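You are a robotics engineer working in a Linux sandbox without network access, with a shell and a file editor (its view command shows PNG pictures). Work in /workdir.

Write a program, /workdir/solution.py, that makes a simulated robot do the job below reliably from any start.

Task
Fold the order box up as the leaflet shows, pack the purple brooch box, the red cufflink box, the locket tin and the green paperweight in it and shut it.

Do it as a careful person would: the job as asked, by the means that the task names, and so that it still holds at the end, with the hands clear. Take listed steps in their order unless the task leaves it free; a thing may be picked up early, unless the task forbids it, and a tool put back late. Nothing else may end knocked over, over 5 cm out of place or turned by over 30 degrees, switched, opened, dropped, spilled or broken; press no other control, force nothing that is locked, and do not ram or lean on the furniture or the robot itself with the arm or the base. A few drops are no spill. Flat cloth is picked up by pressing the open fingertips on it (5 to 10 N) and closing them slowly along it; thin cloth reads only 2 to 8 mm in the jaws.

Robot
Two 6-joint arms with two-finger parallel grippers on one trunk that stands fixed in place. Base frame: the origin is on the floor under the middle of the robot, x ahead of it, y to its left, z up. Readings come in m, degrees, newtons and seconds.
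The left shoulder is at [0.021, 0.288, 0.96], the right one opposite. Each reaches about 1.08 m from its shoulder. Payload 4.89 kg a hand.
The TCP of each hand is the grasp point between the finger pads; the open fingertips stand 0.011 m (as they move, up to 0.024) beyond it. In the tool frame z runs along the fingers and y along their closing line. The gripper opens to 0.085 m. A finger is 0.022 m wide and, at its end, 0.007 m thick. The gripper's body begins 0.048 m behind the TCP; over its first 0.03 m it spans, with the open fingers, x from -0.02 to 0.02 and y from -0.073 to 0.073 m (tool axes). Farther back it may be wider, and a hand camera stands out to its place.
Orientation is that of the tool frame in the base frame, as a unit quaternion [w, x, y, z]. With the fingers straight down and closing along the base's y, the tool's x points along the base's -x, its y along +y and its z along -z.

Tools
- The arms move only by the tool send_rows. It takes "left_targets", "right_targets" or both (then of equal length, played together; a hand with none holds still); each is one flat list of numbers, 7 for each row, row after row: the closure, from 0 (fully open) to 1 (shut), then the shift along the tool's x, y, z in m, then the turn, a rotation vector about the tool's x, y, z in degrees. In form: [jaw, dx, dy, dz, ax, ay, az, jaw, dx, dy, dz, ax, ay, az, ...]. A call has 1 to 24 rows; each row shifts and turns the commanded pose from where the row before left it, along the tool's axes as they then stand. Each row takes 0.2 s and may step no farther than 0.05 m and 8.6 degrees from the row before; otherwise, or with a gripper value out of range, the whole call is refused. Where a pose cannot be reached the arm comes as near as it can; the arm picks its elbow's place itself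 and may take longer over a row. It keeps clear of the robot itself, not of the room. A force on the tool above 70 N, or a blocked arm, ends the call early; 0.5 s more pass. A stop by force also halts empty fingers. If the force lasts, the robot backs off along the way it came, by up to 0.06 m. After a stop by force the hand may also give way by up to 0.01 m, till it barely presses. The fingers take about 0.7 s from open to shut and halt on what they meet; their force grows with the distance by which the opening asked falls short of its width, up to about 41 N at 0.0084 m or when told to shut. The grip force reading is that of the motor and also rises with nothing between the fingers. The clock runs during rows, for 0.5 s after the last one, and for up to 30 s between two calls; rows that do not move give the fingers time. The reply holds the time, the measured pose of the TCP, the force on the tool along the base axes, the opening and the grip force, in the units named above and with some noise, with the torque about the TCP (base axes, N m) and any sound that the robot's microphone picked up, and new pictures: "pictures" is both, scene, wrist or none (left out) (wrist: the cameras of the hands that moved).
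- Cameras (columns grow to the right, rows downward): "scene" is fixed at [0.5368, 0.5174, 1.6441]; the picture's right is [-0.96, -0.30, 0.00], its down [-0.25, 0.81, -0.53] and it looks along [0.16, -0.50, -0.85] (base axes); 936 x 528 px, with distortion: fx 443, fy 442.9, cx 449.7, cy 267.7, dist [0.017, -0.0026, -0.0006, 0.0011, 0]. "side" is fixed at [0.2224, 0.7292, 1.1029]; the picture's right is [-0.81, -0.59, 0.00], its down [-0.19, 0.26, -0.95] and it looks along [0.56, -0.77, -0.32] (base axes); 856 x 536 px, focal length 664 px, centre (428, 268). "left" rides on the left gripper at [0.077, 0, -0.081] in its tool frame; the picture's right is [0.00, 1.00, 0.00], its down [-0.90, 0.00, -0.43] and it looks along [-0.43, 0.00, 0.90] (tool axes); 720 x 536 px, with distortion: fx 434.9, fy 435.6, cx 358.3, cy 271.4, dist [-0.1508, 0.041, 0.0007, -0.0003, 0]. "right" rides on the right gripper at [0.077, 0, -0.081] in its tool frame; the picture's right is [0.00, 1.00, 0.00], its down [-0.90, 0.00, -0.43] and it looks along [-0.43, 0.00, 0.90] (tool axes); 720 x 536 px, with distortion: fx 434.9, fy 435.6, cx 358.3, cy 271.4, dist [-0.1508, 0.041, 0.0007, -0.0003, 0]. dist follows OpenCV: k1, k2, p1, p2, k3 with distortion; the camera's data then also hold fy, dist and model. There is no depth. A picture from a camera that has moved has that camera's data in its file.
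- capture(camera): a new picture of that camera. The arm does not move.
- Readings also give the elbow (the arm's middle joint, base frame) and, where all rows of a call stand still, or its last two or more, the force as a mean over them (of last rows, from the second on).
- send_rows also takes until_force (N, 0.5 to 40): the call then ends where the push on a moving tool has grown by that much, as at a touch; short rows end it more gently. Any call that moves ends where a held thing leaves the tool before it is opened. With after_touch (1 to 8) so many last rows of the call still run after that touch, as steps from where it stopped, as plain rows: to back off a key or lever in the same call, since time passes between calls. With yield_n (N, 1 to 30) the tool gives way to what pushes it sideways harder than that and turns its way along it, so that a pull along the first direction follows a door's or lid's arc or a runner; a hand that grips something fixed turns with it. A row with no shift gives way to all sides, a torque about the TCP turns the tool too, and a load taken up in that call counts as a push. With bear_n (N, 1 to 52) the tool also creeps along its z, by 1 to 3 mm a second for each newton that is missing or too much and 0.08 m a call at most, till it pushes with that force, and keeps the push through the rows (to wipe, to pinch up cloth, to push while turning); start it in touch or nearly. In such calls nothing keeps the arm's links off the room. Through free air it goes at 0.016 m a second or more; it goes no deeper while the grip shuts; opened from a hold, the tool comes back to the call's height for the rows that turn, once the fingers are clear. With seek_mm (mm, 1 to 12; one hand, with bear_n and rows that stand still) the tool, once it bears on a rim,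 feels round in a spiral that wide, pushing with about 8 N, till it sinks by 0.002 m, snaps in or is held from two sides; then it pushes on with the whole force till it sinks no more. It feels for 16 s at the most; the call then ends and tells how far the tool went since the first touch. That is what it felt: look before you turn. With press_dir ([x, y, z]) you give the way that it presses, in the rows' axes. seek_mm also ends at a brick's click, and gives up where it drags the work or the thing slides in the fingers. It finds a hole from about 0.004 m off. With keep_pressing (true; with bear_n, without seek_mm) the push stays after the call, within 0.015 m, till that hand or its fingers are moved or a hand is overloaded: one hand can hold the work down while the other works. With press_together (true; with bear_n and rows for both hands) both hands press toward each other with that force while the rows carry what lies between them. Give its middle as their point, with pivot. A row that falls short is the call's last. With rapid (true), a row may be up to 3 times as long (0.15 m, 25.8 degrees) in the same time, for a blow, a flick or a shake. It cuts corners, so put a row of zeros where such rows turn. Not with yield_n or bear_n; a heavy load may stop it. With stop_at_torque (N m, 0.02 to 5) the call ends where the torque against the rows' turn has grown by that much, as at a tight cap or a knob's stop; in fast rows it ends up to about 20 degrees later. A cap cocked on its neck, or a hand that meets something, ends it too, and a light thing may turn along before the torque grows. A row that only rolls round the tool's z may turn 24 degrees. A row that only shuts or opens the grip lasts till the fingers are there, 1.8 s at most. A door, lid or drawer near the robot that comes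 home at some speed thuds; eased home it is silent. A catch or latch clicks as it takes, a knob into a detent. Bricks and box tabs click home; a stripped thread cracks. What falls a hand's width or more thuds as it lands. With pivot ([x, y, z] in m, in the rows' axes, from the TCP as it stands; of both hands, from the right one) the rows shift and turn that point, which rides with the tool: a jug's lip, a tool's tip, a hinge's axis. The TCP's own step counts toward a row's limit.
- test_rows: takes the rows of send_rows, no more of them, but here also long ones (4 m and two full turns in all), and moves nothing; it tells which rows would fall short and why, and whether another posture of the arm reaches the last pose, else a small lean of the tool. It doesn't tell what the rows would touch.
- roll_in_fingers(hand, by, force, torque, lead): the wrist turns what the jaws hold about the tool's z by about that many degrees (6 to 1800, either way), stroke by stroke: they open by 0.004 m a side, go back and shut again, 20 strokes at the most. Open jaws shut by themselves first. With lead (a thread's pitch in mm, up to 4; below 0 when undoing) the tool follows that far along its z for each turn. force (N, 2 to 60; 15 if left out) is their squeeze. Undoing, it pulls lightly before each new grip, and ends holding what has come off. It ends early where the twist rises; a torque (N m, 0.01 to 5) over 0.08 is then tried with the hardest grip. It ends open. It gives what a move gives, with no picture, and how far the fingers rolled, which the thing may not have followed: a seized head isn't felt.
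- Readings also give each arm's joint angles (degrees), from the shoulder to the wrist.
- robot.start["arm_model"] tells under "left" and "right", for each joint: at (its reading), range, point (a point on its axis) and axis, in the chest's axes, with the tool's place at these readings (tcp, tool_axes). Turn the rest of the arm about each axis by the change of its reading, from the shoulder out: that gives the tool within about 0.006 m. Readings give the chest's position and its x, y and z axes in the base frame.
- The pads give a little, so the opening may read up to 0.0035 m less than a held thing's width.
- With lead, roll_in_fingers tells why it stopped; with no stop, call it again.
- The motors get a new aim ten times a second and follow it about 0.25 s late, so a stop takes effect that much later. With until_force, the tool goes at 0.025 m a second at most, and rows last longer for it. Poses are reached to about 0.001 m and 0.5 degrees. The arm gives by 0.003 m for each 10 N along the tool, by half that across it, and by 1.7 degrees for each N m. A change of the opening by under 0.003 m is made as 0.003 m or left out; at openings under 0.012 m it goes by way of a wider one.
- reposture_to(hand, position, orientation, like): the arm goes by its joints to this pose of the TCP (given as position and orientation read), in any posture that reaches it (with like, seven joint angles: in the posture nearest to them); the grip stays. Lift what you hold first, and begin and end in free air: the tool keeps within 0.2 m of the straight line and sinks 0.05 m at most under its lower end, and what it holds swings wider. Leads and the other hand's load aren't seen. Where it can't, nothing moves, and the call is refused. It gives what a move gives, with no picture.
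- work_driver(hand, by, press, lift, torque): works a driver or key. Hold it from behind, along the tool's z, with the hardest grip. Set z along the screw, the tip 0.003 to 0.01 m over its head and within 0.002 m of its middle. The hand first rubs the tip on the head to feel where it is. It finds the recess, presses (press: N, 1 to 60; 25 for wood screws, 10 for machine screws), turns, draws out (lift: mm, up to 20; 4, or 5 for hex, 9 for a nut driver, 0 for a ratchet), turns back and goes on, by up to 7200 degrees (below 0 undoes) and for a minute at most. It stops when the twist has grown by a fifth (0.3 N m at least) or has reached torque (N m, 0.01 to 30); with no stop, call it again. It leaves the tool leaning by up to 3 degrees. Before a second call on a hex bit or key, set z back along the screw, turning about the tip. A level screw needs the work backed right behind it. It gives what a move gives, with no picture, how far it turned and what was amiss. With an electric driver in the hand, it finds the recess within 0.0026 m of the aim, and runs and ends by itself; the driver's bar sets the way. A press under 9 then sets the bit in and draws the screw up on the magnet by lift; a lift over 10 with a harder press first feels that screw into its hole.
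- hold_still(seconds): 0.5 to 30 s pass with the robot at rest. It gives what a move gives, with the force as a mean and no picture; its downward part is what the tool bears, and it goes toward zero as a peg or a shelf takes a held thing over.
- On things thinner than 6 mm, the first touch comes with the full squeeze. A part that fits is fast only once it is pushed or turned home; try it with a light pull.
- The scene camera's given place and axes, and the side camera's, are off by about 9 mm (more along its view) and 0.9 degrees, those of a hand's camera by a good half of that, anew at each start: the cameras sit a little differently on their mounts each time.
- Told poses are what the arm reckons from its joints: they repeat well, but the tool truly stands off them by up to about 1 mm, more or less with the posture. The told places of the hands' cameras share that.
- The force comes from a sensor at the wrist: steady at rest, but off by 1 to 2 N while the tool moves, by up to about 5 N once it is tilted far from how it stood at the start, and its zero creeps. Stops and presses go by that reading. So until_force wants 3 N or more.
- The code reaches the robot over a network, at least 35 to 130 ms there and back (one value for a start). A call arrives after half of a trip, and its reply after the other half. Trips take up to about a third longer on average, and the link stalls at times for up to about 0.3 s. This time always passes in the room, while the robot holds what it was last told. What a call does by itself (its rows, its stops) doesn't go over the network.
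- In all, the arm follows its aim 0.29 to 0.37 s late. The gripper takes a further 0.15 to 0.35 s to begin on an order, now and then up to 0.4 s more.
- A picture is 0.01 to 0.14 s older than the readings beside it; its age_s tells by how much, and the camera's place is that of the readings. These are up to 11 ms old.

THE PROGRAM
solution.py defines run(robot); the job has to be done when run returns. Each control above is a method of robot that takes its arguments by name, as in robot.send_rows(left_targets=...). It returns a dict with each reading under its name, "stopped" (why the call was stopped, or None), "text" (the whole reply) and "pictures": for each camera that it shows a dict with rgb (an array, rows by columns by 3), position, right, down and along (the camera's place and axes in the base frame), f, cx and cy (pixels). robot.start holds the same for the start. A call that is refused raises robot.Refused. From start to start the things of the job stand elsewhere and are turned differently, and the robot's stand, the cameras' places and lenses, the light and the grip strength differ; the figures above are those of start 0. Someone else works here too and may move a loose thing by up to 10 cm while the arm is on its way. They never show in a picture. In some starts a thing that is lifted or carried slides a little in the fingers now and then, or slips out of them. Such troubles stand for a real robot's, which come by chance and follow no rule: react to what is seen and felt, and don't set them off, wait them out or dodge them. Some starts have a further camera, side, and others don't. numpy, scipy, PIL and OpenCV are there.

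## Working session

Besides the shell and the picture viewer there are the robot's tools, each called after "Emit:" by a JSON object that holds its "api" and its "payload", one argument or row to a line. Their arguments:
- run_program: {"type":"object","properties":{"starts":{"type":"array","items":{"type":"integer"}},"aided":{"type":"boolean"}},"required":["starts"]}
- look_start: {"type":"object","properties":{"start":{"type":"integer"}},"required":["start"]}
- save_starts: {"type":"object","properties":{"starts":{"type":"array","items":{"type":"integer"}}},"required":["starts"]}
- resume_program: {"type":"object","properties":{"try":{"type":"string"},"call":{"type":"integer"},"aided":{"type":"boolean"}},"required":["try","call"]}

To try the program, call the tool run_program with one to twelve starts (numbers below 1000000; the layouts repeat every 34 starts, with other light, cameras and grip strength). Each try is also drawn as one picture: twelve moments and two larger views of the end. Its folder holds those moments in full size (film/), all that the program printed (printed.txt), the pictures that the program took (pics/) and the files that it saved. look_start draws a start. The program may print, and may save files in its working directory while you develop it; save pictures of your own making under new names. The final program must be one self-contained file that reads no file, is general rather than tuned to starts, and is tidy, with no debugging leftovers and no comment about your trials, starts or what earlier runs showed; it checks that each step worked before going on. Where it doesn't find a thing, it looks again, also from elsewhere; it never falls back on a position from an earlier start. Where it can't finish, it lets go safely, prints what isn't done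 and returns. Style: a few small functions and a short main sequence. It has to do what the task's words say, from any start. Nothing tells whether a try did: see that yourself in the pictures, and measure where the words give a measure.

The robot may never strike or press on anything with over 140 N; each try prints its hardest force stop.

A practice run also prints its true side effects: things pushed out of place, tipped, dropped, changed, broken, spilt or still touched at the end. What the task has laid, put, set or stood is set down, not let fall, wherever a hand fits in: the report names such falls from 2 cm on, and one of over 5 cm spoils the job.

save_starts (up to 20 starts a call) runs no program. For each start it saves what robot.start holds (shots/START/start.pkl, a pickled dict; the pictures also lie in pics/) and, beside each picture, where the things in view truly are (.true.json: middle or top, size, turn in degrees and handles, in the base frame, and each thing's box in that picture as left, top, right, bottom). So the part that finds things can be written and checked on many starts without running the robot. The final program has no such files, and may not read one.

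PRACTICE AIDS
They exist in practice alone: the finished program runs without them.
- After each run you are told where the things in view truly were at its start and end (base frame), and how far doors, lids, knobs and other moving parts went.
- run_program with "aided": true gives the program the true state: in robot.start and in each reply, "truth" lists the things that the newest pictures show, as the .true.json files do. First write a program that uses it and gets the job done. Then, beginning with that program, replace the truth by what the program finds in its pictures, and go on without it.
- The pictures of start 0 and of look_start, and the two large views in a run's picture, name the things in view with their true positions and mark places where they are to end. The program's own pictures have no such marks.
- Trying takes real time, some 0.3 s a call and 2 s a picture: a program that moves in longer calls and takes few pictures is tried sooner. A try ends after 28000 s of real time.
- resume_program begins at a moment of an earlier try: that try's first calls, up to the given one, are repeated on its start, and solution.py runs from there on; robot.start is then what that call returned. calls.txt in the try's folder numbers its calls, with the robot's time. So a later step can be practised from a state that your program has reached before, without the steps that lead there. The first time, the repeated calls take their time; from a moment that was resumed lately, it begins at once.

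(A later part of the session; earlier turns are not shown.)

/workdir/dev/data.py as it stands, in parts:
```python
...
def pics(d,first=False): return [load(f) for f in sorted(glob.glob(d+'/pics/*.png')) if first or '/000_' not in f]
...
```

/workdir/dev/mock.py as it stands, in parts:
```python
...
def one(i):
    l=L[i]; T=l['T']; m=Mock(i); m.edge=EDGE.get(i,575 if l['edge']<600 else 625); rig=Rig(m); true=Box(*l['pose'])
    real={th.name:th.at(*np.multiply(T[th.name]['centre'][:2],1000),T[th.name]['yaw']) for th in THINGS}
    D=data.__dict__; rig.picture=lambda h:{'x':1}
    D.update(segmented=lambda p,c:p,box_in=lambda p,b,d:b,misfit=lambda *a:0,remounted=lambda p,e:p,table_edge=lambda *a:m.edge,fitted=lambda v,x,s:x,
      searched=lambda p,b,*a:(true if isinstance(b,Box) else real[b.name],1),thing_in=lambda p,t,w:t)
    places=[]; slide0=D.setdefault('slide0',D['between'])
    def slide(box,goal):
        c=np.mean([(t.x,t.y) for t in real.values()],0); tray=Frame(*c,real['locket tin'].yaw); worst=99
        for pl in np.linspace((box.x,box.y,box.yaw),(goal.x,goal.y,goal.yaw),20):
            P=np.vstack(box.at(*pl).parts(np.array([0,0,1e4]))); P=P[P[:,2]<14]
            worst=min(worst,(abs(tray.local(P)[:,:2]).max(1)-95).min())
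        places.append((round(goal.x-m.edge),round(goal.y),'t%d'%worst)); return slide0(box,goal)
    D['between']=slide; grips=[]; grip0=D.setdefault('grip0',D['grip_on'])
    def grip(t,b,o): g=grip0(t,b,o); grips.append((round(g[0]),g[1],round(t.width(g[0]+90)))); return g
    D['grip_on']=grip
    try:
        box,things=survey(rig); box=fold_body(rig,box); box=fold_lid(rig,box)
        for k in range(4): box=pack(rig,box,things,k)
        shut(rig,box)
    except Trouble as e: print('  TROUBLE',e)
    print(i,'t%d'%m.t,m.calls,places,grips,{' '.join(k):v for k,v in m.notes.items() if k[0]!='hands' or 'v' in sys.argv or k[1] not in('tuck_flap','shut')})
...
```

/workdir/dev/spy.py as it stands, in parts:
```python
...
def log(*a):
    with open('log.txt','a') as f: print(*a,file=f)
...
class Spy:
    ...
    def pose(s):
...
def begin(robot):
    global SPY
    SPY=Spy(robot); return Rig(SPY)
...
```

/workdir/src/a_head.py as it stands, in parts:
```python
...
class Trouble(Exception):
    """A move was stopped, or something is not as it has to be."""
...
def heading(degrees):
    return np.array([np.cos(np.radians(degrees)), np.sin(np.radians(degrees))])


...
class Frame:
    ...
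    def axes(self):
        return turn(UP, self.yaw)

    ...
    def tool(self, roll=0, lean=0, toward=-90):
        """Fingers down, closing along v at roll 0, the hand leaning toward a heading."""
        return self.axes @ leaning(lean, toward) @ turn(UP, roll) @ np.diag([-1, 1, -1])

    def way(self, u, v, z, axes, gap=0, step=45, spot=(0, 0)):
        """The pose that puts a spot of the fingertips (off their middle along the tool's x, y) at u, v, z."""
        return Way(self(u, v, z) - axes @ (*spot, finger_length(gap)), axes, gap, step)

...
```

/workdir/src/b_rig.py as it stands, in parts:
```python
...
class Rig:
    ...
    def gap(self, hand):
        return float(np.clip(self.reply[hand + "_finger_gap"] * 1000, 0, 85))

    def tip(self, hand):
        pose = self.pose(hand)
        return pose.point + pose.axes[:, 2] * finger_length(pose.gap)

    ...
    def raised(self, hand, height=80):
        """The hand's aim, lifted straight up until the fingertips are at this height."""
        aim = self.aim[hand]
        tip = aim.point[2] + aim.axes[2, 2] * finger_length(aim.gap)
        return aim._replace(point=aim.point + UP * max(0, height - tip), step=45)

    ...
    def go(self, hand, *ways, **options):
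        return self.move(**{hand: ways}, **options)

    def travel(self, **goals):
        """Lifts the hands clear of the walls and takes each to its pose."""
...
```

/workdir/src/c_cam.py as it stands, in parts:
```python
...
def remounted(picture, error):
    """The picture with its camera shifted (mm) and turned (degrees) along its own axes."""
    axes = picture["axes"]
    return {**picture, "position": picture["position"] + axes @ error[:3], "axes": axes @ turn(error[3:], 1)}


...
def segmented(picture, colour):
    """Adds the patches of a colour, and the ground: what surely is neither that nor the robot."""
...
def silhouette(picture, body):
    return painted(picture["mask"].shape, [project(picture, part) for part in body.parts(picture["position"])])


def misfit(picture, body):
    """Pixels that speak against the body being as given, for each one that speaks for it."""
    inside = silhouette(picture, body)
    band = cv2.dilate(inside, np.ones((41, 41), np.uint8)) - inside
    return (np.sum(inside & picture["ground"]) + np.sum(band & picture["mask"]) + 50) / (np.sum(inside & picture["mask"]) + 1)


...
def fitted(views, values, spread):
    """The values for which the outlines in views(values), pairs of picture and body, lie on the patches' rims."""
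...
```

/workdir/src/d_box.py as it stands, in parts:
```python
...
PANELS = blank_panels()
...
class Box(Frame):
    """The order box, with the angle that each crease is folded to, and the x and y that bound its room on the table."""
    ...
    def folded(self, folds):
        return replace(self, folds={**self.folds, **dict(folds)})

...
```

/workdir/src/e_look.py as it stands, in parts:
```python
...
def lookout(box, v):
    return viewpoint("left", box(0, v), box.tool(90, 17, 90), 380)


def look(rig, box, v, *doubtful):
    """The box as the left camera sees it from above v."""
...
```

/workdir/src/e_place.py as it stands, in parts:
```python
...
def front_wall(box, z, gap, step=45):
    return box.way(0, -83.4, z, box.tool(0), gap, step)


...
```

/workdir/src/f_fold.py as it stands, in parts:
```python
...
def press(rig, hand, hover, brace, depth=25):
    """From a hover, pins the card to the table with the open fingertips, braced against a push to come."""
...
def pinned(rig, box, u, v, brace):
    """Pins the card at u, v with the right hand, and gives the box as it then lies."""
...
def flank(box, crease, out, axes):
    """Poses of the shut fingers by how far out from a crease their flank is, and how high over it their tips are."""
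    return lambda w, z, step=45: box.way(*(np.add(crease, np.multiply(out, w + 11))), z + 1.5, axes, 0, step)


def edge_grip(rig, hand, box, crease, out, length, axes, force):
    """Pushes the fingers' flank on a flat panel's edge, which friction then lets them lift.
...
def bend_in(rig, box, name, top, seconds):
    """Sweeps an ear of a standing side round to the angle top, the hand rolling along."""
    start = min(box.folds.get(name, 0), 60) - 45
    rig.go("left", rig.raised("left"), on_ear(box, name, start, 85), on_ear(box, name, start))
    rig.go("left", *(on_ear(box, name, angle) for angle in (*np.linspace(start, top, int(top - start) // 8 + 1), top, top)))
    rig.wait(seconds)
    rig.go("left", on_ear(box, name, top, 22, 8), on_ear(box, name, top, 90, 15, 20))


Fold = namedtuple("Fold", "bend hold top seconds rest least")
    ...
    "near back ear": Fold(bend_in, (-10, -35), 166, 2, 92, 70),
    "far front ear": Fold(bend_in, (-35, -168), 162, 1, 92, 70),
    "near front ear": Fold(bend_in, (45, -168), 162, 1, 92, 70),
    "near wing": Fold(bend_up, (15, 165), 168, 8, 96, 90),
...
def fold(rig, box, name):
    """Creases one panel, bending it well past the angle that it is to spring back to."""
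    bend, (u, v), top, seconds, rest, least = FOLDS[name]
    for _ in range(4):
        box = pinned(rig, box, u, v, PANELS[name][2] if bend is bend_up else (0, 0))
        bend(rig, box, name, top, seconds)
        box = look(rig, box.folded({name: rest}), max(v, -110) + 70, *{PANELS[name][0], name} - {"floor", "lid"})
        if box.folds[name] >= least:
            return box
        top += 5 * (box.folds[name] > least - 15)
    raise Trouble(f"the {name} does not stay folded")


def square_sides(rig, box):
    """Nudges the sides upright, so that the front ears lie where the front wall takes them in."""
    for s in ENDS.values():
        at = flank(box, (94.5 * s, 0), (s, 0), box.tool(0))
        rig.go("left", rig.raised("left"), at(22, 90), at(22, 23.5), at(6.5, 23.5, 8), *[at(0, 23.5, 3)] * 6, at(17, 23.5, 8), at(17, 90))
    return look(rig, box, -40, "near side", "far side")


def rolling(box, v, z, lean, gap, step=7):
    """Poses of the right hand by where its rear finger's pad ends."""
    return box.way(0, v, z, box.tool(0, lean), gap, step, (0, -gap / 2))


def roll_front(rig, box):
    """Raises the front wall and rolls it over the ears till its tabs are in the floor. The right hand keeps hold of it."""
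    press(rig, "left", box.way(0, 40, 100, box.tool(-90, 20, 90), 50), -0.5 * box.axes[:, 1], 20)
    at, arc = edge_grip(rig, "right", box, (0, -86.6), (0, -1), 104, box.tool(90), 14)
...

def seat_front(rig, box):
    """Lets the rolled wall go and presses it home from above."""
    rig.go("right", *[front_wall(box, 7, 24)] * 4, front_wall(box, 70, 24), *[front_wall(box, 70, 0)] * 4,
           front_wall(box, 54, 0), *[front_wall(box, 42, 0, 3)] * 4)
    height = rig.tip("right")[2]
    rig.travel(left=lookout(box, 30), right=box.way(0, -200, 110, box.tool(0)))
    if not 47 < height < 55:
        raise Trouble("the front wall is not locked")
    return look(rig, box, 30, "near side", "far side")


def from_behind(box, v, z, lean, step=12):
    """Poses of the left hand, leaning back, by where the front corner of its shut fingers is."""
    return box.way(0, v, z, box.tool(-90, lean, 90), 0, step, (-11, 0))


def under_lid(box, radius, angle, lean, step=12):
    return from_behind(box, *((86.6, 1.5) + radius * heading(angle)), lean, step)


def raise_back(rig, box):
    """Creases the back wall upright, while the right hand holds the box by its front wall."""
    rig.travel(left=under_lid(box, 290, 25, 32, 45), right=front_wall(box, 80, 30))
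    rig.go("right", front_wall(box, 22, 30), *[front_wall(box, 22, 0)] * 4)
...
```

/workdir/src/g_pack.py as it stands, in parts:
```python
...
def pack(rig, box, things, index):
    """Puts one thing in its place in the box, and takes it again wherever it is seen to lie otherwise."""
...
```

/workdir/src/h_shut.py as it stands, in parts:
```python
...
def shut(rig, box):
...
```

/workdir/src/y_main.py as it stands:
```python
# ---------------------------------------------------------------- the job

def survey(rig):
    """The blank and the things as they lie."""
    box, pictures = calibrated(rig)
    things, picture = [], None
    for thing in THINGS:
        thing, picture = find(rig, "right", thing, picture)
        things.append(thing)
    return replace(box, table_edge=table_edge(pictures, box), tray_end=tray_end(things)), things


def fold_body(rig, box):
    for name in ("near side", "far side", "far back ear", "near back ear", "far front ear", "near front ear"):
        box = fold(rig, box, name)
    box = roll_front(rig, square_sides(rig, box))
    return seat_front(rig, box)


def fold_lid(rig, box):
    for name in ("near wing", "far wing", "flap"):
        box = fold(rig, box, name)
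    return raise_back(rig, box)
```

View /tmp/s.png

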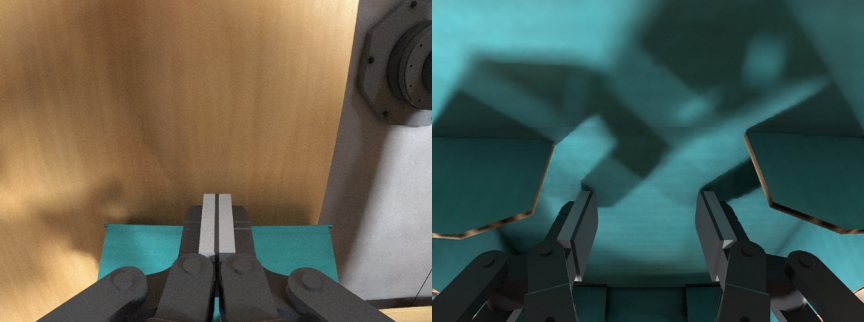

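```bash
cd /workdir && python3 - <<'E'
p='src/f_fold.py'; s=open(p).read()
old=s[s.index('def rolling('):s.index('def seat_front(')]
new='''def raise_front(rig, box):
    """Raises the front wall against the ears and bends its top over. Tells whether it is seen to stand."""
    at = flank(box, (0, -86.6), (0, -1), box.tool(90))
    if box.folds.get("front", 0) < 20:  # a first bend leaves the edge high enough for the fingers to get under it
        _, arc = edge_grip(rig, "right", box, (0, -135.5), (0, -1), 55, box.tool(90), 20)
        rig.go("right", *arc, at(113, 32, 10))
    up = [radius * heading(angle) - (3, 10) for angle, radius in ((6, 102), (15, 101), (25, 99.5), (35, 98), (50, 98), (65, 98), (80, 98))]
    over = ((0, 88), (-15, 85), (-28, 76), (-37, 64), (-41, 53), (-43, 46), (-43, 39), (-42, 32))
    rig.go("right", at(113, 32), at(113, -0.5, 10), *(at(*point, 6) for point in (*up, *over) for _ in range(2)))
    rig.go("right", at(-42, 55, 15), at(-25, 80, 15), at(10, 90, 15), at(70, 90, 20), *[at(90, 110)] * 2)
    picture = segmented(rig.picture("right"), box.colour)
    return misfit(picture, box.folded({"front": 52, "rim": 52, "inner": 14})) < misfit(picture, box.folded({"front": 0, "rim": 0}))


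def rolling(box, v, z, lean, gap, step=7):
    """Poses of the right hand by where its rear finger's pad ends."""
    return box.way(0, v, z, box.tool(0, lean), gap, step, (0, -gap / 2))


def roll_front(rig, box):
    """Rolls the raised wall over the ears and pinches it shut. Tells whether it then is three plies thick."""
    down = ((-140, 50, 25, 42), (-110, 48, 25, 42), (-95, 44, 25, 42), (-88.5, 35, 25, 42), (-88.5, 34, 12, 42),
            (-88.5, 33, 0, 42), (-88.5, 27, 0, 36), (-88.5, 20, 0, 32), (-88.5, 14, 0, 32), (-88.5, 9, 0, 32),
            (-88.5, 4, 0, 32), (-88.5, 4, 0, 26), (-89, 4, 0, 20), (-89, 5, 0, 14), (-89, 6, 0, 8))
    rig.go("right", rolling(box, -215, 90, 25, 42, 45), rolling(box, -210, 50, 25, 42, 45),
           *(rolling(box, *pose) for pose in down for _ in range(4)))
    rig.go("right", *[rolling(box, -89, 6, 0, 8)._replace(gap=0)] * 4)
    return 6 < rig.gap("right") < 12


'''
s=s.replace(old,new)
old=s[s.index('def seat_front('):s.index('def from_behind(')]
new='''def seat_front(rig, box):
    """Lets the rolled wall go and presses it home from above. Tells whether it stands at its height."""
    rig.go("right", *[front_wall(box, 7, 24)] * 4, front_wall(box, 70, 24), *[front_wall(box, 70, 0)] * 4,
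           front_wall(box, 54, 0), *[front_wall(box, 42, 0, 3)] * 4)
    return 47 < rig.tip("right")[2] < 55


def close_front(rig, box):
    """Makes the double front wall, while the left hand pins the floor."""
    for _ in range(3):
        box = square_sides(rig, box)
        press(rig, "left", box.way(0, 40, 100, box.tool(-90, 20, 90), 50), -0.5 * box.axes[:, 1], 20)
        locked = raise_front(rig, box) and roll_front(rig, box) and seat_front(rig, box)
        rig.go("right", *[rig.aim["right"]._replace(gap=0 if locked else 42)] * 3, rig.raised("right", 110))
        rig.travel(left=lookout(box, -40), right=box.way(0, -260, 130, box.tool(0)))
        box = look(rig, box.folded(dict.fromkeys(("front", "rim", "inner"), 90 * locked)), -40, "front", "rim", "inner")
        if locked and box.folds["front"] > 80:
            return box
        box = pinned(rig, box, 0, -35, (0, 0))
    raise Trouble("the front wall does not lock over the ears")


'''
s=s.replace(old,new)
s=s.replace('''Fold(bend_in, (-35, -168), 162, 1, 92, 70)''','''Fold(bend_in, (-35, -168), 164, 2, 90, 80)''').replace('''Fold(bend_in, (45, -168), 162, 1, 92, 70)''','''Fold(bend_in, (45, -168), 164, 2, 90, 80)''')
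s=s.replace("start = min(box.folds.get(name, 0), 60) - 45","start = np.clip(box.folds[name] - 45, -45, 15)")
s=s.replace('''        box = look(rig, box.folded({name: rest}), max''','''        ears = {ear: -34 for ear, (parent, *_) in PANELS.items() if parent == name and "ear" in ear.split()}
        box = look(rig, box.folded({name: rest, **ears}), max''')
open(p,'w').write(s)
p='src/y_main.py'; s=open(p).read()
s=s.replace('''    box = roll_front(rig, square_sides(rig, box))
    return seat_front(rig, box)
''','''    return close_front(rig, box)
''')
open(p,'w').write(s)
E
grep -n '"front" in box.folds' src/*.py
```

```text
src/e_place.py:19:    if "front" in box.folds:
src/e_place.py:49:    hand, wall = ("right", front_wall) if "front" in box.folds else ("left", near_wall)
```

```bash
cd /workdir && python3 - <<'E'
p='src/f_fold.py'; s=open(p).read()
s=s.replace('''    return 6 < rig.gap("right") < 12
''','''    thickness = rig.gap("right")
    rig.go("right", *[front_wall(box, 7, thickness + 15)] * 4, front_wall(box, 70, thickness + 15), *[front_wall(box, 70, 0)] * 4)
    return 6 < thickness < 12
''')
old=s[s.index('def seat_front('):s.index('def from_behind(')]
new='''def seat_front(rig, box):
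    """Presses the rolled wall home from above. Tells whether it stands at its height."""
    rig.go("right", front_wall(box, 54, 0), *[front_wall(box, 42, 0, 3)] * 4)
    return 47 < rig.tip("right")[2] < 55


def close_front(rig, box):
    """Makes the double front wall, while the left hand pins the floor."""
    for _ in range(3):
        press(rig, "left", box.way(0, 40, 100, box.tool(-90, 20, 90), 50), -0.5 * box.axes[:, 1], 20)
        locked = raise_front(rig, box) and roll_front(rig, box) and seat_front(rig, box)
        rig.go("right", rig.raised("right", 110))
        rig.travel(left=lookout(box, -20), right=box.way(0, -230, 120, box.tool(0)))
        doubtful = ["front"] if locked else ["front", "rim", "inner"]
        box = look(rig, box.folded(dict.fromkeys(("front", "rim", "inner"), 90 if locked else 50)), -20, *doubtful)
        if locked and box.folds["front"] > 80:
            return box
    raise Trouble("the front wall does not lock over the ears")


'''
s=s.replace(old,new)
old=s[s.index('def square_sides('):s.index('def raise_front(')]
new='''def square_sides(rig, box):
    """Nudges the sides of the pinned box upright, so that the front ears lie where the front wall takes them in."""
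    sides = ["near side", "far side"]
    for beyond in (0, 2, 4):
        for name in sides:
            at = flank(box, PANELS[name][1], PANELS[name][2], box.tool(0))
            rig.go("left", rig.raised("left"), at(22, 90), at(22, 23.5), at(6.5, 23.5, 8), *[at(-beyond, 23.5, 3)] * 6,
                   at(17, 23.5, 8), at(17, 90))
        box = look(rig, box.folded(dict.fromkeys(sides, 91)), -40, *sides)
        sides = [name for name in sides if box.folds[name] < 87.5]
        if not sides:
            return box
    raise Trouble("the sides do not stay upright")


'''
s=s.replace(old,new); open(p,'w').write(s)
p='src/y_main.py'; s=open(p).read()
s=s.replace('return close_front(rig, box)','return close_front(rig, square_sides(rig, box))'); open(p,'w').write(s)
p='dev/mock.py'; s=open(p).read()
s=s.replace("misfit=lambda *a:0,","misfit=lambda p,b:0.01*(b.folds.get('front',1)==0),"); open(p,'w').write(s)
E
cat > dev/r_body.py <<'E'
def run(robot):
    rig=begin(robot)
    try:
        box,things=survey(rig); t=SPY.pose()
        log('SURVEY','%.1f %.1f %.1f edge %d tray %d'%(box.x,box.y,box.yaw,box.table_edge,box.tray_end),t and '| %.1f %.1f %.1f'%(t.x,t.y,t.yaw),[(th.colour,round(th.x),round(th.y)) for th in things])
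        box=fold_body(rig,box); log('BODY',SPY.calls)
        box=fold_lid(rig,box); log('LID',SPY.calls)
        for i in range(4): box=pack(rig,box,things,i)
        log('PACKED',SPY.calls)
        box=shut(rig,box)
        log('SHUT',box,SPY.calls)
    except Trouble as e:
        log('TROUBLE',e,[f.name for f in traceback.extract_tb(e.__traceback__)]); print(e)
E
cat > dev/lg <<'E'
#!/bin/bash
# usage: lg [regex] [width] [run prefix]
cd /workdir/runs; n=${3:-$(ls -d * | tail -1 | cut -c1-3)}; for d in $n*; do echo $d; sed -E 's/ +/ /g; s/\[ /[/g; s/ \]/]/g; s/np.float64//g' $d/log.txt | grep -E "${1:-.}" | cut -c1-${2:-170}; done; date
E
python3 dev/mock.py 0 22 | cut -c1-250; dev/mk r_body.py
```

```text
0 t604 212 [(110, 220, 't21'), (110, 30, 't55')] [(71, 0, 52), (-29, 0, 40), (67, 0, 49), (67, 0, 46)] {'hands bend_in': (8, 8, 4)}
22 t616 215 [(110, 305, 't19'), (50, 300, 't25'), (50, 190, 't21')] [(88, 0, 52), (-12, 0, 40), (69, 6, 49), (69, 6, 46)] {'hands bend_in': (8, 8, 4)}
```

Emit:
{"api": "run_program", "payload": {
  "starts": [34,36,56,45],
  "aided": true
}}

```text
start 34: the program ran to its end; ended at 316 s after 125 calls; force stops 0; side effects: order box is still touched; picture: runs/039_start34/film.png
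truly, at the start (base frame, m): order box middle [0.765, 0.091, 0.741], turned 8.0 degrees; purple brooch box middle [0.797, -0.194, 0.762], turned -19.0 degrees; order box inside top [0.765, 0.092, 0.743], turned 8.0 degrees; red cufflink box middle [0.844, -0.312, 0.762], turned -29.0 degrees; locket tin middle [0.88, -0.229, 0.761], turned -23.0 degrees; green paperweight middle [0.762, -0.276, 0.762], turned -23.0 degrees; order box left back ear middle [0.631, 0.183, 0.741], turned to 0.0 degrees (shut 90.0, open 0.0); order box left side middle [0.647, 0.074, 0.741], turned to 0.0 degrees (shut 90.0, open 0.0); brown project board middle [0.821, -0.253, 0.746], turned -23.0 degrees; order box left lid wing middle [0.625, 0.293, 0.741], turned to 0.0 degrees (shut 90.0, open 0.0); order box back wall middle [0.749, 0.201, 0.741], turned to -0.0 degrees (shut 90.0, open 0.0); order box lid middle [0.734, 0.306, 0.741], turned to 0.0 degrees (shut 90.0, open 0.0); order box left front ear middle [0.663, -0.038, 0.741], turned to -0.0 degrees (shut 90.0, open 0.0); order box lid flap middle [0.719, 0.406, 0.741], turned to 0.0 degrees (shut 90.0, open 0.0); order box front wall middle [0.781, -0.019, 0.741], turned to -0.0 degrees (shut 90.0, open 0.0)
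truly, at the end (base frame, m): order box middle [0.732, 0.241, 0.741], turned 0.0 degrees; purple brooch box middle [0.797, -0.194, 0.762], turned -19.0 degrees; order box inside top [0.732, 0.243, 0.743], turned 0.0 degrees; red cufflink box middle [0.844, -0.312, 0.762], turned -29.0 degrees; locket tin middle [0.88, -0.229, 0.761], turned -23.0 degrees; green paperweight middle [0.762, -0.276, 0.762], turned -23.0 degrees; order box back wall middle [0.732, 0.353, 0.741], turned to 0.0 degrees (shut 90.0, open 0.0); order box left back ear middle [0.665, 0.323, 0.766], turned to 92.8 degrees (shut 90.0, open 0.0); order box right back ear middle [0.798, 0.324, 0.765], turned to 90.2 degrees (shut 90.0, open 0.0); order box left side middle [0.637, 0.242, 0.766], turned to 89.7 degrees (shut 90.0, open 0.0); order box right side middle [0.826, 0.241, 0.766], turned to 91.9 degrees (shut 90.0, open 0.0); order box left front ear middle [0.666, 0.159, 0.766], turned to 90.8 degrees (shut 90.0, open 0.0); order box right front ear middle [0.796, 0.158, 0.765], turned to 89.3 degrees (shut 90.0, open 0.0); order box front wall middle [0.732, 0.13, 0.742], turned to 0.0 degrees (shut 90.0, open 0.0); order box inner wall middle [0.732, 0.075, 0.742], turned to 0.5 degrees (shut 90.0, open 0.0); order box lid middle [0.732, 0.459, 0.741], turned to -0.0 degrees (shut 90.0, open 0.0)
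truly, parts that move: order box left back ear turns from 90 (shut) to 0 (open) degrees: 0 at the start, -62.5 to 164.1 on the way, 92.8 at the end; order box left side turns from 90 (shut) to 0 (open) degrees: 0 at the start, 0 to 155.8 on the way, 89.7 at the end; order box left lid wing turns from 90 (shut) to 0 (open) degrees: 0 at the start, 0 to 0 on the way, 0 at the end; order box back wall turns from 90 (shut) to 0 (open) degrees: -0 at the start, -0.2 to 0.2 on the way, 0 at the end; order box lid turns from 90 (shut) to 0 (open) degrees: 0 at the start, -0.1 to 0.1 on the way, -0 at the end; order box left front ear turns from 90 (shut) to 0 (open) degrees: -0 at the start, -62.5 to 160.9 on the way, 90.8 at the end; order box lid flap turns from 90 (shut) to 0 (open) degrees: 0 at the start, 0 to 0 on the way, 0 at the end; order box front wall turns from 90 (shut) to 0 (open) degrees: -0 at the start, -0.3 to 0.1 on the way, 0 at the end
the hand does not bear on the card

start 36: the program ran to its end; ended at 91 s after 43 calls; force stops 0; side effects: none; picture: runs/039_start36/film.png
truly, at the start (base frame, m): order box middle [0.798, 0.184, 0.741], turned 36.0 degrees; purple brooch box middle [0.911, -0.249, 0.762], turned 162.0 degrees; order box inside top [0.797, 0.185, 0.743], turned 36.0 degrees; red cufflink box middle [0.861, -0.131, 0.762], turned 152.0 degrees; locket tin middle [0.827, -0.215, 0.761], turned 158.0 degrees; green paperweight middle [0.945, -0.165, 0.762], turned 158.0 degrees; order box left lid wing middle [0.58, 0.297, 0.741], turned to 0.0 degrees (shut 90.0, open 0.0); order box left back ear middle [0.637, 0.203, 0.741], turned to 0.0 degrees (shut 90.0, open 0.0); order box lid middle [0.67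, 0.359, 0.741], turned to -0.0 degrees (shut 90.0, open 0.0); order box back wall middle [0.733, 0.273, 0.741], turned to -0.0 degrees (shut 90.0, open 0.0); order box lid flap middle [0.61, 0.441, 0.741], turned to 0.0 degrees (shut 90.0, open 0.0); order box left side middle [0.702, 0.113, 0.741], turned to 0.0 degrees (shut 90.0, open 0.0); order box right lid wing middle [0.756, 0.426, 0.741], turned to 0.0 degrees (shut 90.0, open 0.0); order box right back ear middle [0.829, 0.343, 0.741], turned to 0.0 degrees (shut 90.0, open 0.0); order box right side middle [0.895, 0.254, 0.741], turned to 0.0 degrees (shut 90.0, open 0.0); order box left front ear middle [0.769, 0.023, 0.741], turned to -0.0 degrees (shut 90.0, open 0.0)
truly, at the end (base frame, m): order box middle [0.798, 0.184, 0.741], turned 36.0 degrees; purple brooch box middle [0.911, -0.249, 0.762], turned 162.0 degrees; order box inside top [0.797, 0.185, 0.743], turned 36.0 degrees; red cufflink box middle [0.861, -0.131, 0.762], turned 152.0 degrees; locket tin middle [0.827, -0.215, 0.761], turned 158.0 degrees; green paperweight middle [0.945, -0.165, 0.762], turned 158.0 degrees; order box front wall middle [0.864, 0.094, 0.741], turned to -0.0 degrees (shut 90.0, open 0.0); order box left front ear middle [0.769, 0.023, 0.741], turned to -0.0 degrees (shut 90.0, open 0.0); order box left side middle [0.702, 0.113, 0.741], turned to 0.0 degrees (shut 90.0, open 0.0); order box wall top middle [0.881, 0.071, 0.741], turned to -0.0 degrees (shut 90.0, open 0.0); order box inner wall middle [0.897, 0.049, 0.741], turned to -0.0 degrees (shut 90.0, open 0.0); order box lid flap middle [0.61, 0.441, 0.741], turned to 0.0 degrees (shut 90.0, open 0.0); order box right front ear middle [0.961, 0.163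, 0.741], turned to -0.0 degrees (shut 90.0, open 0.0); order box back wall middle [0.733, 0.273, 0.741], turned to -0.0 degrees (shut 90.0, open 0.0); order box left back ear middle [0.637, 0.203, 0.741], turned to 0.0 degrees (shut 90.0, open 0.0); order box right side middle [0.895, 0.254, 0.741], turned to 0.0 degrees (shut 90.0, open 0.0)
truly, parts that move: order box left lid wing turns from 90 (shut) to 0 (open) degrees: 0 at the start, 0 to 0 on the way, 0 at the end; order box left back ear turns from 90 (shut) to 0 (open) degrees: 0 at the start, 0 to 0 on the way, 0 at the end; order box lid turns from 90 (shut) to 0 (open) degrees: -0 at the start, -0 to -0 on the way, -0 at the end; order box back wall turns from 90 (shut) to 0 (open) degrees: -0 at the start, -0 to -0 on the way, -0 at the end; order box lid flap turns from 90 (shut) to 0 (open) degrees: 0 at the start, 0 to 0 on the way, 0 at the end; order box left side turns from 90 (shut) to 0 (open) degrees: 0 at the start, 0 to 0 on the way, 0 at the end; order box right lid wing turns from 90 (shut) to 0 (open) degrees: 0 at the start, 0 to 0 on the way, 0 at the end; order box right back ear turns from 90 (shut) to 0 (open) degrees: 0 at the start, 0 to 0 on the way, 0 at the end
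the views of the blank do not agree

start 56: the program ran to its end; ended at 88 s after 33 calls; force stops 0; side effects: order box is still touched; picture: runs/039_start56/film.png
truly, at the start (base frame, m): order box middle [0.799, 0.35, 0.741], turned -33.0 degrees; purple brooch box middle [0.773, 0.024, 0.762], turned -2.0 degrees; order box inside top [0.8, 0.352, 0.743], turned -33.0 degrees; red cufflink box middle [0.852, -0.075, 0.762], turned -12.0 degrees; locket tin middle [0.862, 0.014, 0.761], turned -6.0 degrees; green paperweight middle [0.763, -0.065, 0.762], turned -6.0 degrees; order box left side middle [0.699, 0.415, 0.741], turned to 0.0 degrees (shut 90.0, open 0.0); order box left front ear middle [0.638, 0.321, 0.741], turned to -0.0 degrees (shut 90.0, open 0.0); order box left back ear middle [0.759, 0.508, 0.741], turned to 0.0 degrees (shut 90.0, open 0.0); order box front wall middle [0.739, 0.257, 0.741], turned to -0.0 degrees (shut 90.0, open 0.0); order box back wall middle [0.86, 0.444, 0.741], turned to -0.0 degrees (shut 90.0, open 0.0); order box wall top middle [0.724, 0.234, 0.741], turned to -0.0 degrees (shut 90.0, open 0.0); order box left lid wing middle [0.827, 0.595, 0.741], turned to 0.0 degrees (shut 90.0, open 0.0); order box inner wall middle [0.709, 0.211, 0.741], turned to -0.0 degrees (shut 90.0, open 0.0); order box lid middle [0.917, 0.533, 0.741], turned to 0.0 degrees (shut 90.0, open 0.0); order box right side middle [0.899, 0.286, 0.741], turned to 0.0 degrees (shut 90.0, open 0.0)
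truly, at the end (base frame, m): order box middle [0.763, 0.321, 0.741], turned -34.0 degrees; purple brooch box middle [0.773, 0.024, 0.762], turned -2.0 degrees; order box inside top [0.764, 0.322, 0.743], turned -34.0 degrees; red cufflink box middle [0.852, -0.075, 0.762], turned -12.0 degrees; locket tin middle [0.862, 0.014, 0.761], turned -6.0 degrees; green paperweight middle [0.763, -0.065, 0.762], turned -6.0 degrees; order box front wall middle [0.701, 0.228, 0.742], turned to 0.2 degrees (shut 90.0, open 0.0); order box wall top middle [0.685, 0.205, 0.742], turned to -0.0 degrees (shut 90.0, open 0.0); order box left side middle [0.685, 0.373, 0.766], turned to 92.2 degrees (shut 90.0, open 0.0); order box left front ear middle [0.612, 0.292, 0.767], turned to -33.9 degrees (shut 90.0, open 0.0); order box inner wall middle [0.67, 0.182, 0.742], turned to -0.0 degrees (shut 90.0, open 0.0); order box right side middle [0.862, 0.255, 0.742], turned to 0.4 degrees (shut 90.0, open 0.0); order box right front ear middle [0.799, 0.161, 0.742], turned to 0.0 degrees (shut 90.0, open 0.0); order box back wall middle [0.824, 0.414, 0.742], turned to 0.1 degrees (shut 90.0, open 0.0); order box left back ear middle [0.731, 0.47, 0.767], turned to -33.9 degrees (shut 90.0, open 0.0); order box right back ear middle [0.923, 0.347, 0.742], turned to 0.3 degrees (shut 90.0, open 0.0)
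truly, parts that move: order box left side turns from 90 (shut) to 0 (open) degrees: 0 at the start, 0 to 155.9 on the way, 92.2 at the end; order box left front ear turns from 90 (shut) to 0 (open) degrees: -0 at the start, -62.8 to 0.1 on the way, -33.9 at the end; order box left back ear turns from 90 (shut) to 0 (open) degrees: 0 at the start, -62.7 to 0.6 on the way, -33.9 at the end; order box front wall turns from 90 (shut) to 0 (open) degrees: -0 at the start, -0 to 0.3 on the way, 0.2 at the end; order box back wall turns from 90 (shut) to 0 (open) degrees: -0 at the start, -0 to 0.1 on the way, 0.1 at the end; order box wall top turns from 90 (shut) to 0 (open) degrees: -0 at the start, -0 to -0 on the way, -0 at the end; order box left lid wing turns from 90 (shut) to 0 (open) degrees: 0 at the start, 0 to 0.1 on the way, 0.1 at the end; order box inner wall turns from 90 (shut) to 0 (open) degrees: -0 at the start, -0 to -0 on the way, -0 at the end
no place is in reach

start 45: the program ran to its end; ended at 496 s after 191 calls; force stops 0; side effects: order box lid is still touched; picture: runs/039_start45/film.png
truly, at the start (base frame, m): order box middle [0.754, 0.038, 0.741], turned -7.0 degrees; purple brooch box middle [0.681, -0.35, 0.762], turned 50.0 degrees; order box inside top [0.754, 0.04, 0.743], turned -7.0 degrees; red cufflink box middle [0.808, -0.348, 0.762], turned 40.0 degrees; locket tin middle [0.743, -0.285, 0.761], turned 46.0 degrees; green paperweight middle [0.745, -0.412, 0.762], turned 46.0 degrees; order box left side middle [0.635, 0.052, 0.741], turned to 0.0 degrees (shut 90.0, open 0.0); order box left back ear middle [0.649, 0.162, 0.741], turned to 0.0 degrees (shut 90.0, open 0.0); order box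 left front ear middle [0.622, -0.059, 0.741], turned to -0.0 degrees (shut 90.0, open 0.0); brown project board middle [0.744, -0.349, 0.746], turned 46.0 degrees; order box left lid wing middle [0.672, 0.27, 0.741], turned to 0.0 degrees (shut 90.0, open 0.0); order box back wall middle [0.767, 0.149, 0.741], turned to -0.0 degrees (shut 90.0, open 0.0); order box front wall middle [0.741, -0.072, 0.741], turned to -0.0 degrees (shut 90.0, open 0.0); order box lid middle [0.779, 0.254, 0.741], turned to 0.0 degrees (shut 90.0, open 0.0); order box wall top middle [0.737, -0.1, 0.741], turned to -0.0 degrees (shut 90.0, open 0.0); order box inner wall middle [0.734, -0.127, 0.741], turned to -0.0 degrees (shut 90.0, open 0.0)
truly, at the end (base frame, m): order box middle [0.689, 0.121, 0.742], turned 1.0 degrees; purple brooch box middle [0.681, -0.35, 0.762], turned 50.0 degrees; order box inside top [0.689, 0.123, 0.743], turned 1.0 degrees; red cufflink box middle [0.808, -0.348, 0.762], turned 40.0 degrees; locket tin middle [0.743, -0.285, 0.761], turned 46.0 degrees; green paperweight middle [0.745, -0.412, 0.762], turned 46.0 degrees; order box back wall middle [0.688, 0.232, 0.741], turned to -0.1 degrees (shut 90.0, open 0.0); order box lid middle [0.686, 0.338, 0.741], turned to 0.2 degrees (shut 90.0, open 0.0); order box right back ear middle [0.754, 0.204, 0.765], turned to 91.8 degrees (shut 90.0, open 0.0); order box left back ear middle [0.622, 0.203, 0.765], turned to 91.2 degrees (shut 90.0, open 0.0); order box right lid wing middle [0.795, 0.343, 0.742], turned to 0.5 degrees (shut 90.0, open 0.0); order box left lid wing middle [0.577, 0.34, 0.742], turned to 0.4 degrees (shut 90.0, open 0.0); order box lid flap middle [0.685, 0.44, 0.741], turned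 to 0.0 degrees (shut 90.0, open 0.0); order box right side middle [0.783, 0.122, 0.766], turned to 91.4 degrees (shut 90.0, open 0.0); order box left side middle [0.595, 0.12, 0.766], turned to 91.4 degrees (shut 90.0, open 0.0); order box inner wall middle [0.69, 0.041, 0.767], turned to 93.9 degrees (shut 90.0, open 0.0)
truly, parts that move: order box left side turns from 90 (shut) to 0 (open) degrees: 0 at the start, 0 to 156.9 on the way, 91.4 at the end; order box left back ear turns from 90 (shut) to 0 (open) degrees: 0 at the start, -65.9 to 161.7 on the way, 91.2 at the end; order box left front ear turns from 90 (shut) to 0 (open) degrees: -0 at the start, -65.9 to 159.6 on the way, 89.6 at the end; order box left lid wing turns from 90 (shut) to 0 (open) degrees: 0 at the start, 0 to 0.4 on the way, 0.4 at the end; order box back wall turns from 90 (shut) to 0 (open) degrees: -0 at the start, -0.2 to 0.3 on the way, -0.1 at the end; order box front wall turns from 90 (shut) to 0 (open) degrees: -0 at the start, -0.4 to 90.5 on the way, 89.4 at the end; order box lid turns from 90 (shut) to 0 (open) degrees: 0 at the start, -0.1 to 0.2 on the way, 0.2 at the end; order box wall top turns from 90 (shut) to 0 (open) degrees: -0 at the start, -0.4 to 97.1 on the way, 85.2 at the end
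the near wing does not stay folded
```

```bash
cd /workdir && dev/lg "SURVEY|BODY|LID|PACKED|SHUT|TROUBLE|stopped|BOX.* (fold|square|close_f|raise_b|shut)" 190 | sed -E 's/(fbe|nbe)=[0-9.-]+ //g'
```

```text
039_start34
SURVEY 765.0 91.3 8.2 edge 632 tray -127 | 765.1 91.2 8.3 [('purple', 798, -194), ('red', 844, -310), ('silver', 880, -230), ('green', 762, -276)]
 BOX #30 fold 768.9 90.7 7.3 mv 6.4 mis 0.004 ns=92.8 | err [-0.2 0.2] -0.2 nfe=-33.8 ns=92.2
 BOX #50 fold 730.8 216.4 0.2 mv 2.2 mis 0.008 fs=92.1 | err [-0.2 1.1] -0.2 ffe=-35.0 fs=92.6 nfe=-33.7 ns=89.8
 BOX #62 fold 731.6 216.1 0.4 mv 1.0 mis 0.007 fs=82.0 | err [0.2 0.7] 0.1 ffe=-34.8 fs=81.9 nfe=-33.7 ns=89.8
 BOX #75 fold 731.9 216.2 0.3 mv 0.5 mis 0.002 ns=80.8 | err [0.3 0.8] 0.1 ffe=-34.8 fs=81.9 nfe=-33.7 ns=80.5
 BOX #88 fold 731.4 215.4 0.3 mv 0.3 mis 0.002 fs=79.4 ffe=88.4 | err [0. 0.8] -0.0 ffe=89.6 fs=79.7 nfe=-33.7 ns=80.5
 BOX #100 fold 731.1 215.1 0.3 mv 0.4 mis 0.004 nfe=88.7 ns=79.6 | err [-0.1 0.5] 0.1 ffe=89.5 fs=79.7 nfe=91.1 ns=79.3
 BOX #105 square_sides 731.2 215.0 0.3 mv 0.1 mis 0.002 ns=90.1 fs=91.8 | err [-0.2 0.5] -0.0 ffe=89.5 fs=91.9 nfe=91.1 ns=89.7
 BOX #123 close_front 731.9 241.7 -0.1 mv 27.7 mis 0.001 fro=-2.7 rim=-2.3 inn=10.6 | err [-0. 0.3] -0.0 ffe=89.3 fs=91.9 nfe=90.8 ns=89.7
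TROUBLE the hand does not bear on the card ['run', 'fold_body', 'close_front', 'press']
039_start36
TROUBLE the views of the blank do not agree ['run', 'survey', 'calibrated']
039_start45
SURVEY 754.2 38.9 -7.1 edge 582 tray -215 | 754.1 37.9 -6.8 [('purple', 680, -350), ('red', 806, -348), ('silver', 744, -286), ('green', 746, -410)]
 BOX #29 fold 759.4 38.1 -7.9 mv 6.1 mis 0.003 ns=92.7 | err [1.4 1.3] -0.5 nfe=-35.9 ns=92.9
 BOX #50 fold 691.3 125.3 -0.2 mv 2.5 mis 0.008 fs=90.8 | err [-0.9 1.1] -0.9 ffe=-36.3 fs=93.0 nfe=-35.9 ns=89.7
 BOX #62 fold 694.4 125.5 0.3 mv 4.1 mis 0.009 fs=82.5 | err [1.7 1.3] -0.3 ffe=-36.2 fs=82.2 nfe=-35.8 ns=89.7
 BOX #75 fold 694.1 125.2 0.3 mv 0.2 mis 0.003 ns=81.1 | err [1.5 1.4] -0.2 ffe=-36.1 fs=82.2 nfe=-35.8 ns=81.3
 BOX #88 fold 694.2 124.6 0.2 mv 0.3 mis 0.002 fs=79.9 ffe=91.6 | err [1.8 1.] -0.1 ffe=90.2 fs=79.9 nfe=-35.8 ns=81.3
 BOX #100 fold 693.7 124.1 0.2 mv 0.2 mis 0.002 nfe=90.5 ns=79.9 | err [1.6 0.9] -0.4 ffe=90.2 fs=79.9 nfe=90.4 ns=79.7
 BOX #105 square_sides 694.2 124.0 0.2 mv 0.5 mis 0.001 ns=91.9 fs=92.0 | err [1.8 0.8] -0.2 ffe=90.2 fs=91.9 nfe=90.3 ns=91.9
 BOX #128 close_front 695.2 123.9 -0.2 mv 1.9 mis 0.001 fro=88.4 | err [1.5 1.2] -0.4 ffe=89.6 fs=91.5 fro=89.4 inn=93.9 nfe=89.6 ns=91.5 rim=85.3
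BODY 128
 BOX #143 fold 693.1 124.1 -0.2 mv 0.5 mis 0.002 nw=30.8 | err [-0.5 1.5] -0.5 fs=91.5 inn=93.9 ns=91.5
 BOX #159 fold 691.9 123.5 -0.1 mv 0.3 mis 0.001 nw=30.1 | err [-0.5 1.2] -0.3 fs=91.4 inn=93.9 ns=91.4
 BOX #175 fold 690.4 123.0 0.1 mv 0.2 mis 0.002 nw=30.4 | err [-0.2 1.4] -0.3 fs=91.4 inn=93.9 ns=91.4
 BOX #191 fold 688.8 122.3 0.3 mv 0.6 mis 0.002 nw=19.8 | err [0.1 1.2] -0.4 fs=91.4 inn=93.9 ns=91.4
TROUBLE the near wing does not stay folded ['run', 'fold_lid', 'fold']
039_start56
SURVEY 799.8 350.1 -32.5 edge 631 tray 77 | 799.2 350.4 -33.0 [('purple', 774, 22), ('red', 854, -78), ('silver', 862, 12), ('green', 764, -70)]
 BOX #33 fold 762.8 322.0 -33.4 mv 3.3 mis 0.003 ns=92.4 | err [-0.5 1.] 0.3 nfe=-33.9 ns=92.2
TROUBLE no place is in reach ['run', 'fold_body', 'fold', 'pinned', 'placed', 'first']
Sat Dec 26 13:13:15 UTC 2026
```

```bash
cd /workdir && f(){ sed -E 's/ +/ /g; s/\[ /[/g; s/ \]/]/g; s/(fbe|nbe)=[0-9.-]+ //g' runs/$1/log.txt | cut -c1-200; }; f 039_start34 | tail -19; echo; f 039_start45 | grep -A32 "BOX #105"
```

```text
 246.1 #102 square_sides l tip [-123.7 -0.9 91.9] err [-1.3 -1. 0.4] a0.5 F [0.2 -0. -0.2] g0.0 
 251.7 #103 square_sides l tip [121.3 0.5 92.3] err [-1.3 0.5 0.8] a0.5 F [0.3 -0.2 -0.3] g0.0 
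 254.8 #104 look l tip [-1.2 7.4 271.] err [-1.2 -0.7 0.5] a0.6 F [-0.3 -0.4 0.1] g85.0 
 BOX #105 square_sides 731.2 215.0 0.3 mv 0.1 mis 0.002 ns=90.1 fs=91.8 | err [-0.2 0.5] -0.0 ffe=89.5 fs=91.9 nfe=91.1 ns=89.7
 263.2 #107 press l tip [-0.6 40.8 5.5] err [1.3 2.6 18.3] a0.8 F [-5.4 1.9 37.3] g53.2 
 268.3 #109 edge_grip r tip [-0.3 -210.5 -0.] err [-0.3 -0. -0.] a0.1 F [0.1 0.2 0.2] g0.0 
 270.3 #110 edge_grip r tip [0.7 -196.8 -0.5] err [0.7 -1.9 2.5] a0.3 F [-0.8 -8.4 7.2] g0.0 
 271.8 #111 edge_grip r tip [0.7 -192.1 -0.2] err [0.7 -2.2 2.8] a0.3 F [-0.4 -8.5 6.8] g0.0 
 273.4 #112 edge_grip r tip [0.5 -187.9 -0.1] err [0.5 -2.9 2.9] a0.4 F [-0.5 -8.7 6.7] g0.0 
 275.0 #113 edge_grip r tip [0.3 -182.2 -0.2] err [0.2 -2.2 2.8] a0.4 F [-1.4 -7.7 6.2] g0.0 
 280.0 #114 raise_front r tip [-0.4 -210.8 32.8] err [-0.4 -0.2 -0.7] a0.1 F [0. 0.2 -0.1] g0.0 
 295.7 #117 raise_front r tip [0.1 -54.7 33.1] err [0.1 0.9 -0.4] a0.1 F [0.2 0.4 0.] g0.0 
 299.1 #118 raise_front r tip [-0.1 -187.5 111.5] err [-0.1 0.1 -0.] a0.1 F [-0.2 0.4 -0.3] g0.0 
 300.2 #120 close_front r tip [-0.2 -187.3 111.3] err [-0.2 0.3 -0.2] a0.1 F [-0.2 0.3 -0.4] g0.0 
 307.7 #122 close_front l tip [3. 28.8 288.3] err [3.1 0.7 17.8] a0.6 F [-0.6 -0.3 -0.2] g85.0 
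 307.7 #122 close_front r tip [-0.4 -229.7 119.9] err [-0.5 0.3 -0.1] a0.1 F [0.1 0.2 -0.2] g0.0 
 BOX #123 close_front 731.9 241.7 -0.1 mv 27.7 mis 0.001 fro=-2.7 rim=-2.3 inn=10.6 | err [-0. 0.3] -0.0 ffe=89.3 fs=91.9 nfe=90.8 ns=89.7
 315.7 #125 press l tip [0.1 40.7 6.7] err [2.1 2.8 19.9] a0.3 F [-1.2 -0.5 3.] g50.4 
TROUBLE the hand does not bear on the card ['run', 'fold_body', 'close_front', 'press']

 BOX #105 square_sides 694.2 124.0 0.2 mv 0.5 mis 0.001 ns=91.9 fs=92.0 | err [1.8 0.8] -0.2 ffe=90.2 fs=91.9 nfe=90.3 ns=91.9
 257.6 #107 press l tip [-0.8 39.2 5.9] err [1.1 1.2 18.8] a0.4 F [-4.4 3. 42.2] g52.5 
 261.9 #108 edge_grip r tip [0.2 -210.7 -0.5] err [0.2 -0.3 -0.5] a0.3 F [0.1 -0.2 0.4] g0.0 
 263.9 #109 edge_grip r tip [0.2 -200.9 -0.7] err [0.2 -5.8 2.3] a0.7 F [-3.8 -17. 7.7] g0.0 
 265.2 #110 edge_grip r tip [0.4 -200.7 -0.6] err [0.4 -7.5 2.4] a0.8 F [-4.5 -21.8 10.4] g0.0 
 269.6 #111 raise_front r tip [-0.4 -210.8 33.7] err [-0.5 -0.3 0.2] a0.4 F [0.2 -0.3 -0.1] g0.0 
 285.2 #114 raise_front r tip [-0.2 -53.8 37.2] err [-0.3 1.7 3.7] a0.4 F [0.3 0.8 5.8] g0.0 
 288.6 #115 raise_front r tip [-0.6 -187.2 111.5] err [-0.6 0.3 -0.] a0.3 F [0.1 -0. -0.2] g0.0 
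 312.3 #121 roll_front r tip [0.4 -84.6 6.1] err [0.4 0.4 0.1] a0.1 F [0.8 1.6 2.9] g9.3 
 318.7 #122 roll_front r tip [0.4 -84.6 6.1] err [0.4 0.4 0.1] a0.2 F [1. 0.4 2.8] g9.3 
 323.1 #123 roll_front r tip [-0.1 -83.6 70.4] err [-0. -0.1 0.4] a0.3 F [-0.2 -0.3 -0.3] g0.0 
 325.5 #124 seat_front r tip [-0.3 -82.4 51.6] err [-0.3 1.1 9.6] a0.2 F [-3.6 -1.1 18.1] g0.0 heard: click, click
 326.6 #125 close_front r tip [-0.3 -83.8 109.7] err [-0.3 -0.3 -0.3] a0.2 F [0.1 -0.5 0.] g0.0 
 334.1 #127 close_front l tip [1.4 29.1 288.5] err [1.4 1. 18.] a0.4 F [0.1 -0.4 0.5] g85.0 
 334.1 #127 close_front r tip [-0.5 -229.7 120.2] err [-0.4 0.4 0.2] a0.3 F [0.3 -0.1 -0.2] g0.0 
 BOX #128 close_front 695.2 123.9 -0.2 mv 1.9 mis 0.001 fro=88.4 | err [1.5 1.2] -0.4 ffe=89.6 fs=91.5 fro=89.4 inn=93.9 nfe=89.6 ns=91.5 rim=85.3
BODY 128
 337.5 #129 pinned l tip [0. 284. 290.3] err [0. 0.9 19.8] a0.7 F [0.2 -0.3 0.7] g85.0 
 337.5 #129 pinned r tip [14.6 165.6 74.6] err [-0.3 0.6 -0.4] a0.2 F [0.1 -2.9 0.3] g49.9 
 BOX #130 pinned 693.5 123.8 -0.0 mv 2.0 mis 0.002 | err [-0.1 1.2] -0.4 fs=91.5 ns=91.5 rim=85.3
 340.9 #131 press r tip [12.4 165.9 6.5] err [3.5 0.8 23.2] a1.7 F [3.3 -3.4 35.2] g52.8 
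 BOX #132 pinned 693.4 124.0 -0.1 mv 0.4 mis 0.002 | err [-0.2 1.4] -0.3 fs=91.5 inn=93.9 ns=91.5
 345.7 #133 edge_grip l tip [-150.1 192.5 19.6] err [0.9 0.4 19.6] a0.5 F [0.3 0.3 0.9] g0.0 
 347.8 #134 edge_grip l tip [-135.1 192.6 16.7] err [0. 0.5 19.7] a0.5 F [-0.1 0.2 0.4] g0.0 
 349.4 #135 edge_grip l tip [-129.6 193. 16.7] err [0.5 0.9 19.7] a0.5 F [-0.3 0. 0.2] g0.0 
 350.9 #136 edge_grip l tip [-124.3 192.9 16.5] err [0.8 0.8 19.5] a0.5 F [-0.3 0.2 0.4] g0.0 
 352.5 #137 edge_grip l tip [-119.6 193.1 16.5] err [0.5 1. 19.5] a0.5 F [-0.4 0.2 0.6] g0.0 
 361.0 #139 bend_up l tip [-65.5 233.1 29.3] err [0.5 1. 19.7] a0.5 F [-0.1 0.4 0.6] g0.0 
 373.0 #141 bend_up l tip [-103.7 192.8 110.9] err [1.3 0.7 19.4] a0.5 F [-0.1 0.3 0.2] g0.0 
 376.2 #142 look l tip [0.4 283.6 290.3] err [0.4 0.6 19.8] a0.6 F [-0.2 -0.1 0.2] g85.0 
 BOX #143 fold 693.1 124.1 -0.2 mv 0.5 mis 0.002 nw=30.8 | err [-0.5 1.5] -0.5 fs=91.5 inn=93.9 ns=91.5
 378.8 #145 pinned r tip [15. 164.9 75.] err [0. -0.1 0.1] a0.1 F [-0.5 -2.3 0.4] g49.3 
 BOX #146 pinned 692.5 123.1 0.0 mv 1.8 mis 0.001 | err [0.1 0.8] -0.2 fs=91.5 ns=91.5 rim=85.3
```

```bash
cd /workdir && cat > /tmp/t.py <<'E'
import sys; sys.path.insert(0,'/workdir/dev')
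from data import *
d='/workdir/runs/039_start36'; P=pics(d); print([p['path'][-9:] for p in P])
taken=[(p['camera'],segmented(p,'teal')) for p in P[1:6]]
box=Box(798,184,36)
def views(values):
    mounts = {"left": values[3:9], "right": values[9:]}
    return [(remounted(picture, mounts[hand]), Box(*values[:3])) for hand, picture in taken]
values = fitted(views, np.r_[box.x, box.y, box.yaw, np.zeros(12)], np.r_[30, 30, 10, ([5] * 3 + [0.6] * 3) * 2])
print(values.round(2),[round(misfit(*v),4) for v in views(values)])
ims=[]
for p,b in views(values):
    im=p['rgb'].copy(); inside=silhouette(p,b); band=cv2.dilate(inside,np.ones((41,41),np.uint8))-inside
    im[(inside&p['ground'])>0]=(255,0,0); im[(band&p['mask'])>0]=(255,255,0); ims.append(cv2.resize(im,None,fx=.55,fy=.55)[:,:,::-1])
ims.append(ims[0]*0); cv2.imwrite('/tmp/s.png',np.vstack([np.hstack(ims[:3]),np.hstack(ims[3:])]))
E
python3 /tmp/t.py
```

```text
['/005_left', '/007_left', '/010_left', '/013_left', '017_right', '019_right', '/023_left', '/026_left', '/028_left', '/031_left', '035_right', '037_right', '/041_left', '/044_left', '/046_left', '/049_left', '053_right', '055_right']
[798.65 183.87  36.42  -0.21  -5.15  -0.12  -0.03   0.36   0.15   0.73  -0.47  -3.56  -0.14  -0.3   -0.24] [np.float64(0.0016), np.float64(0.0005), np.float64(0.0016), np.float64(0.0389), np.float64(0.0023)]
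```

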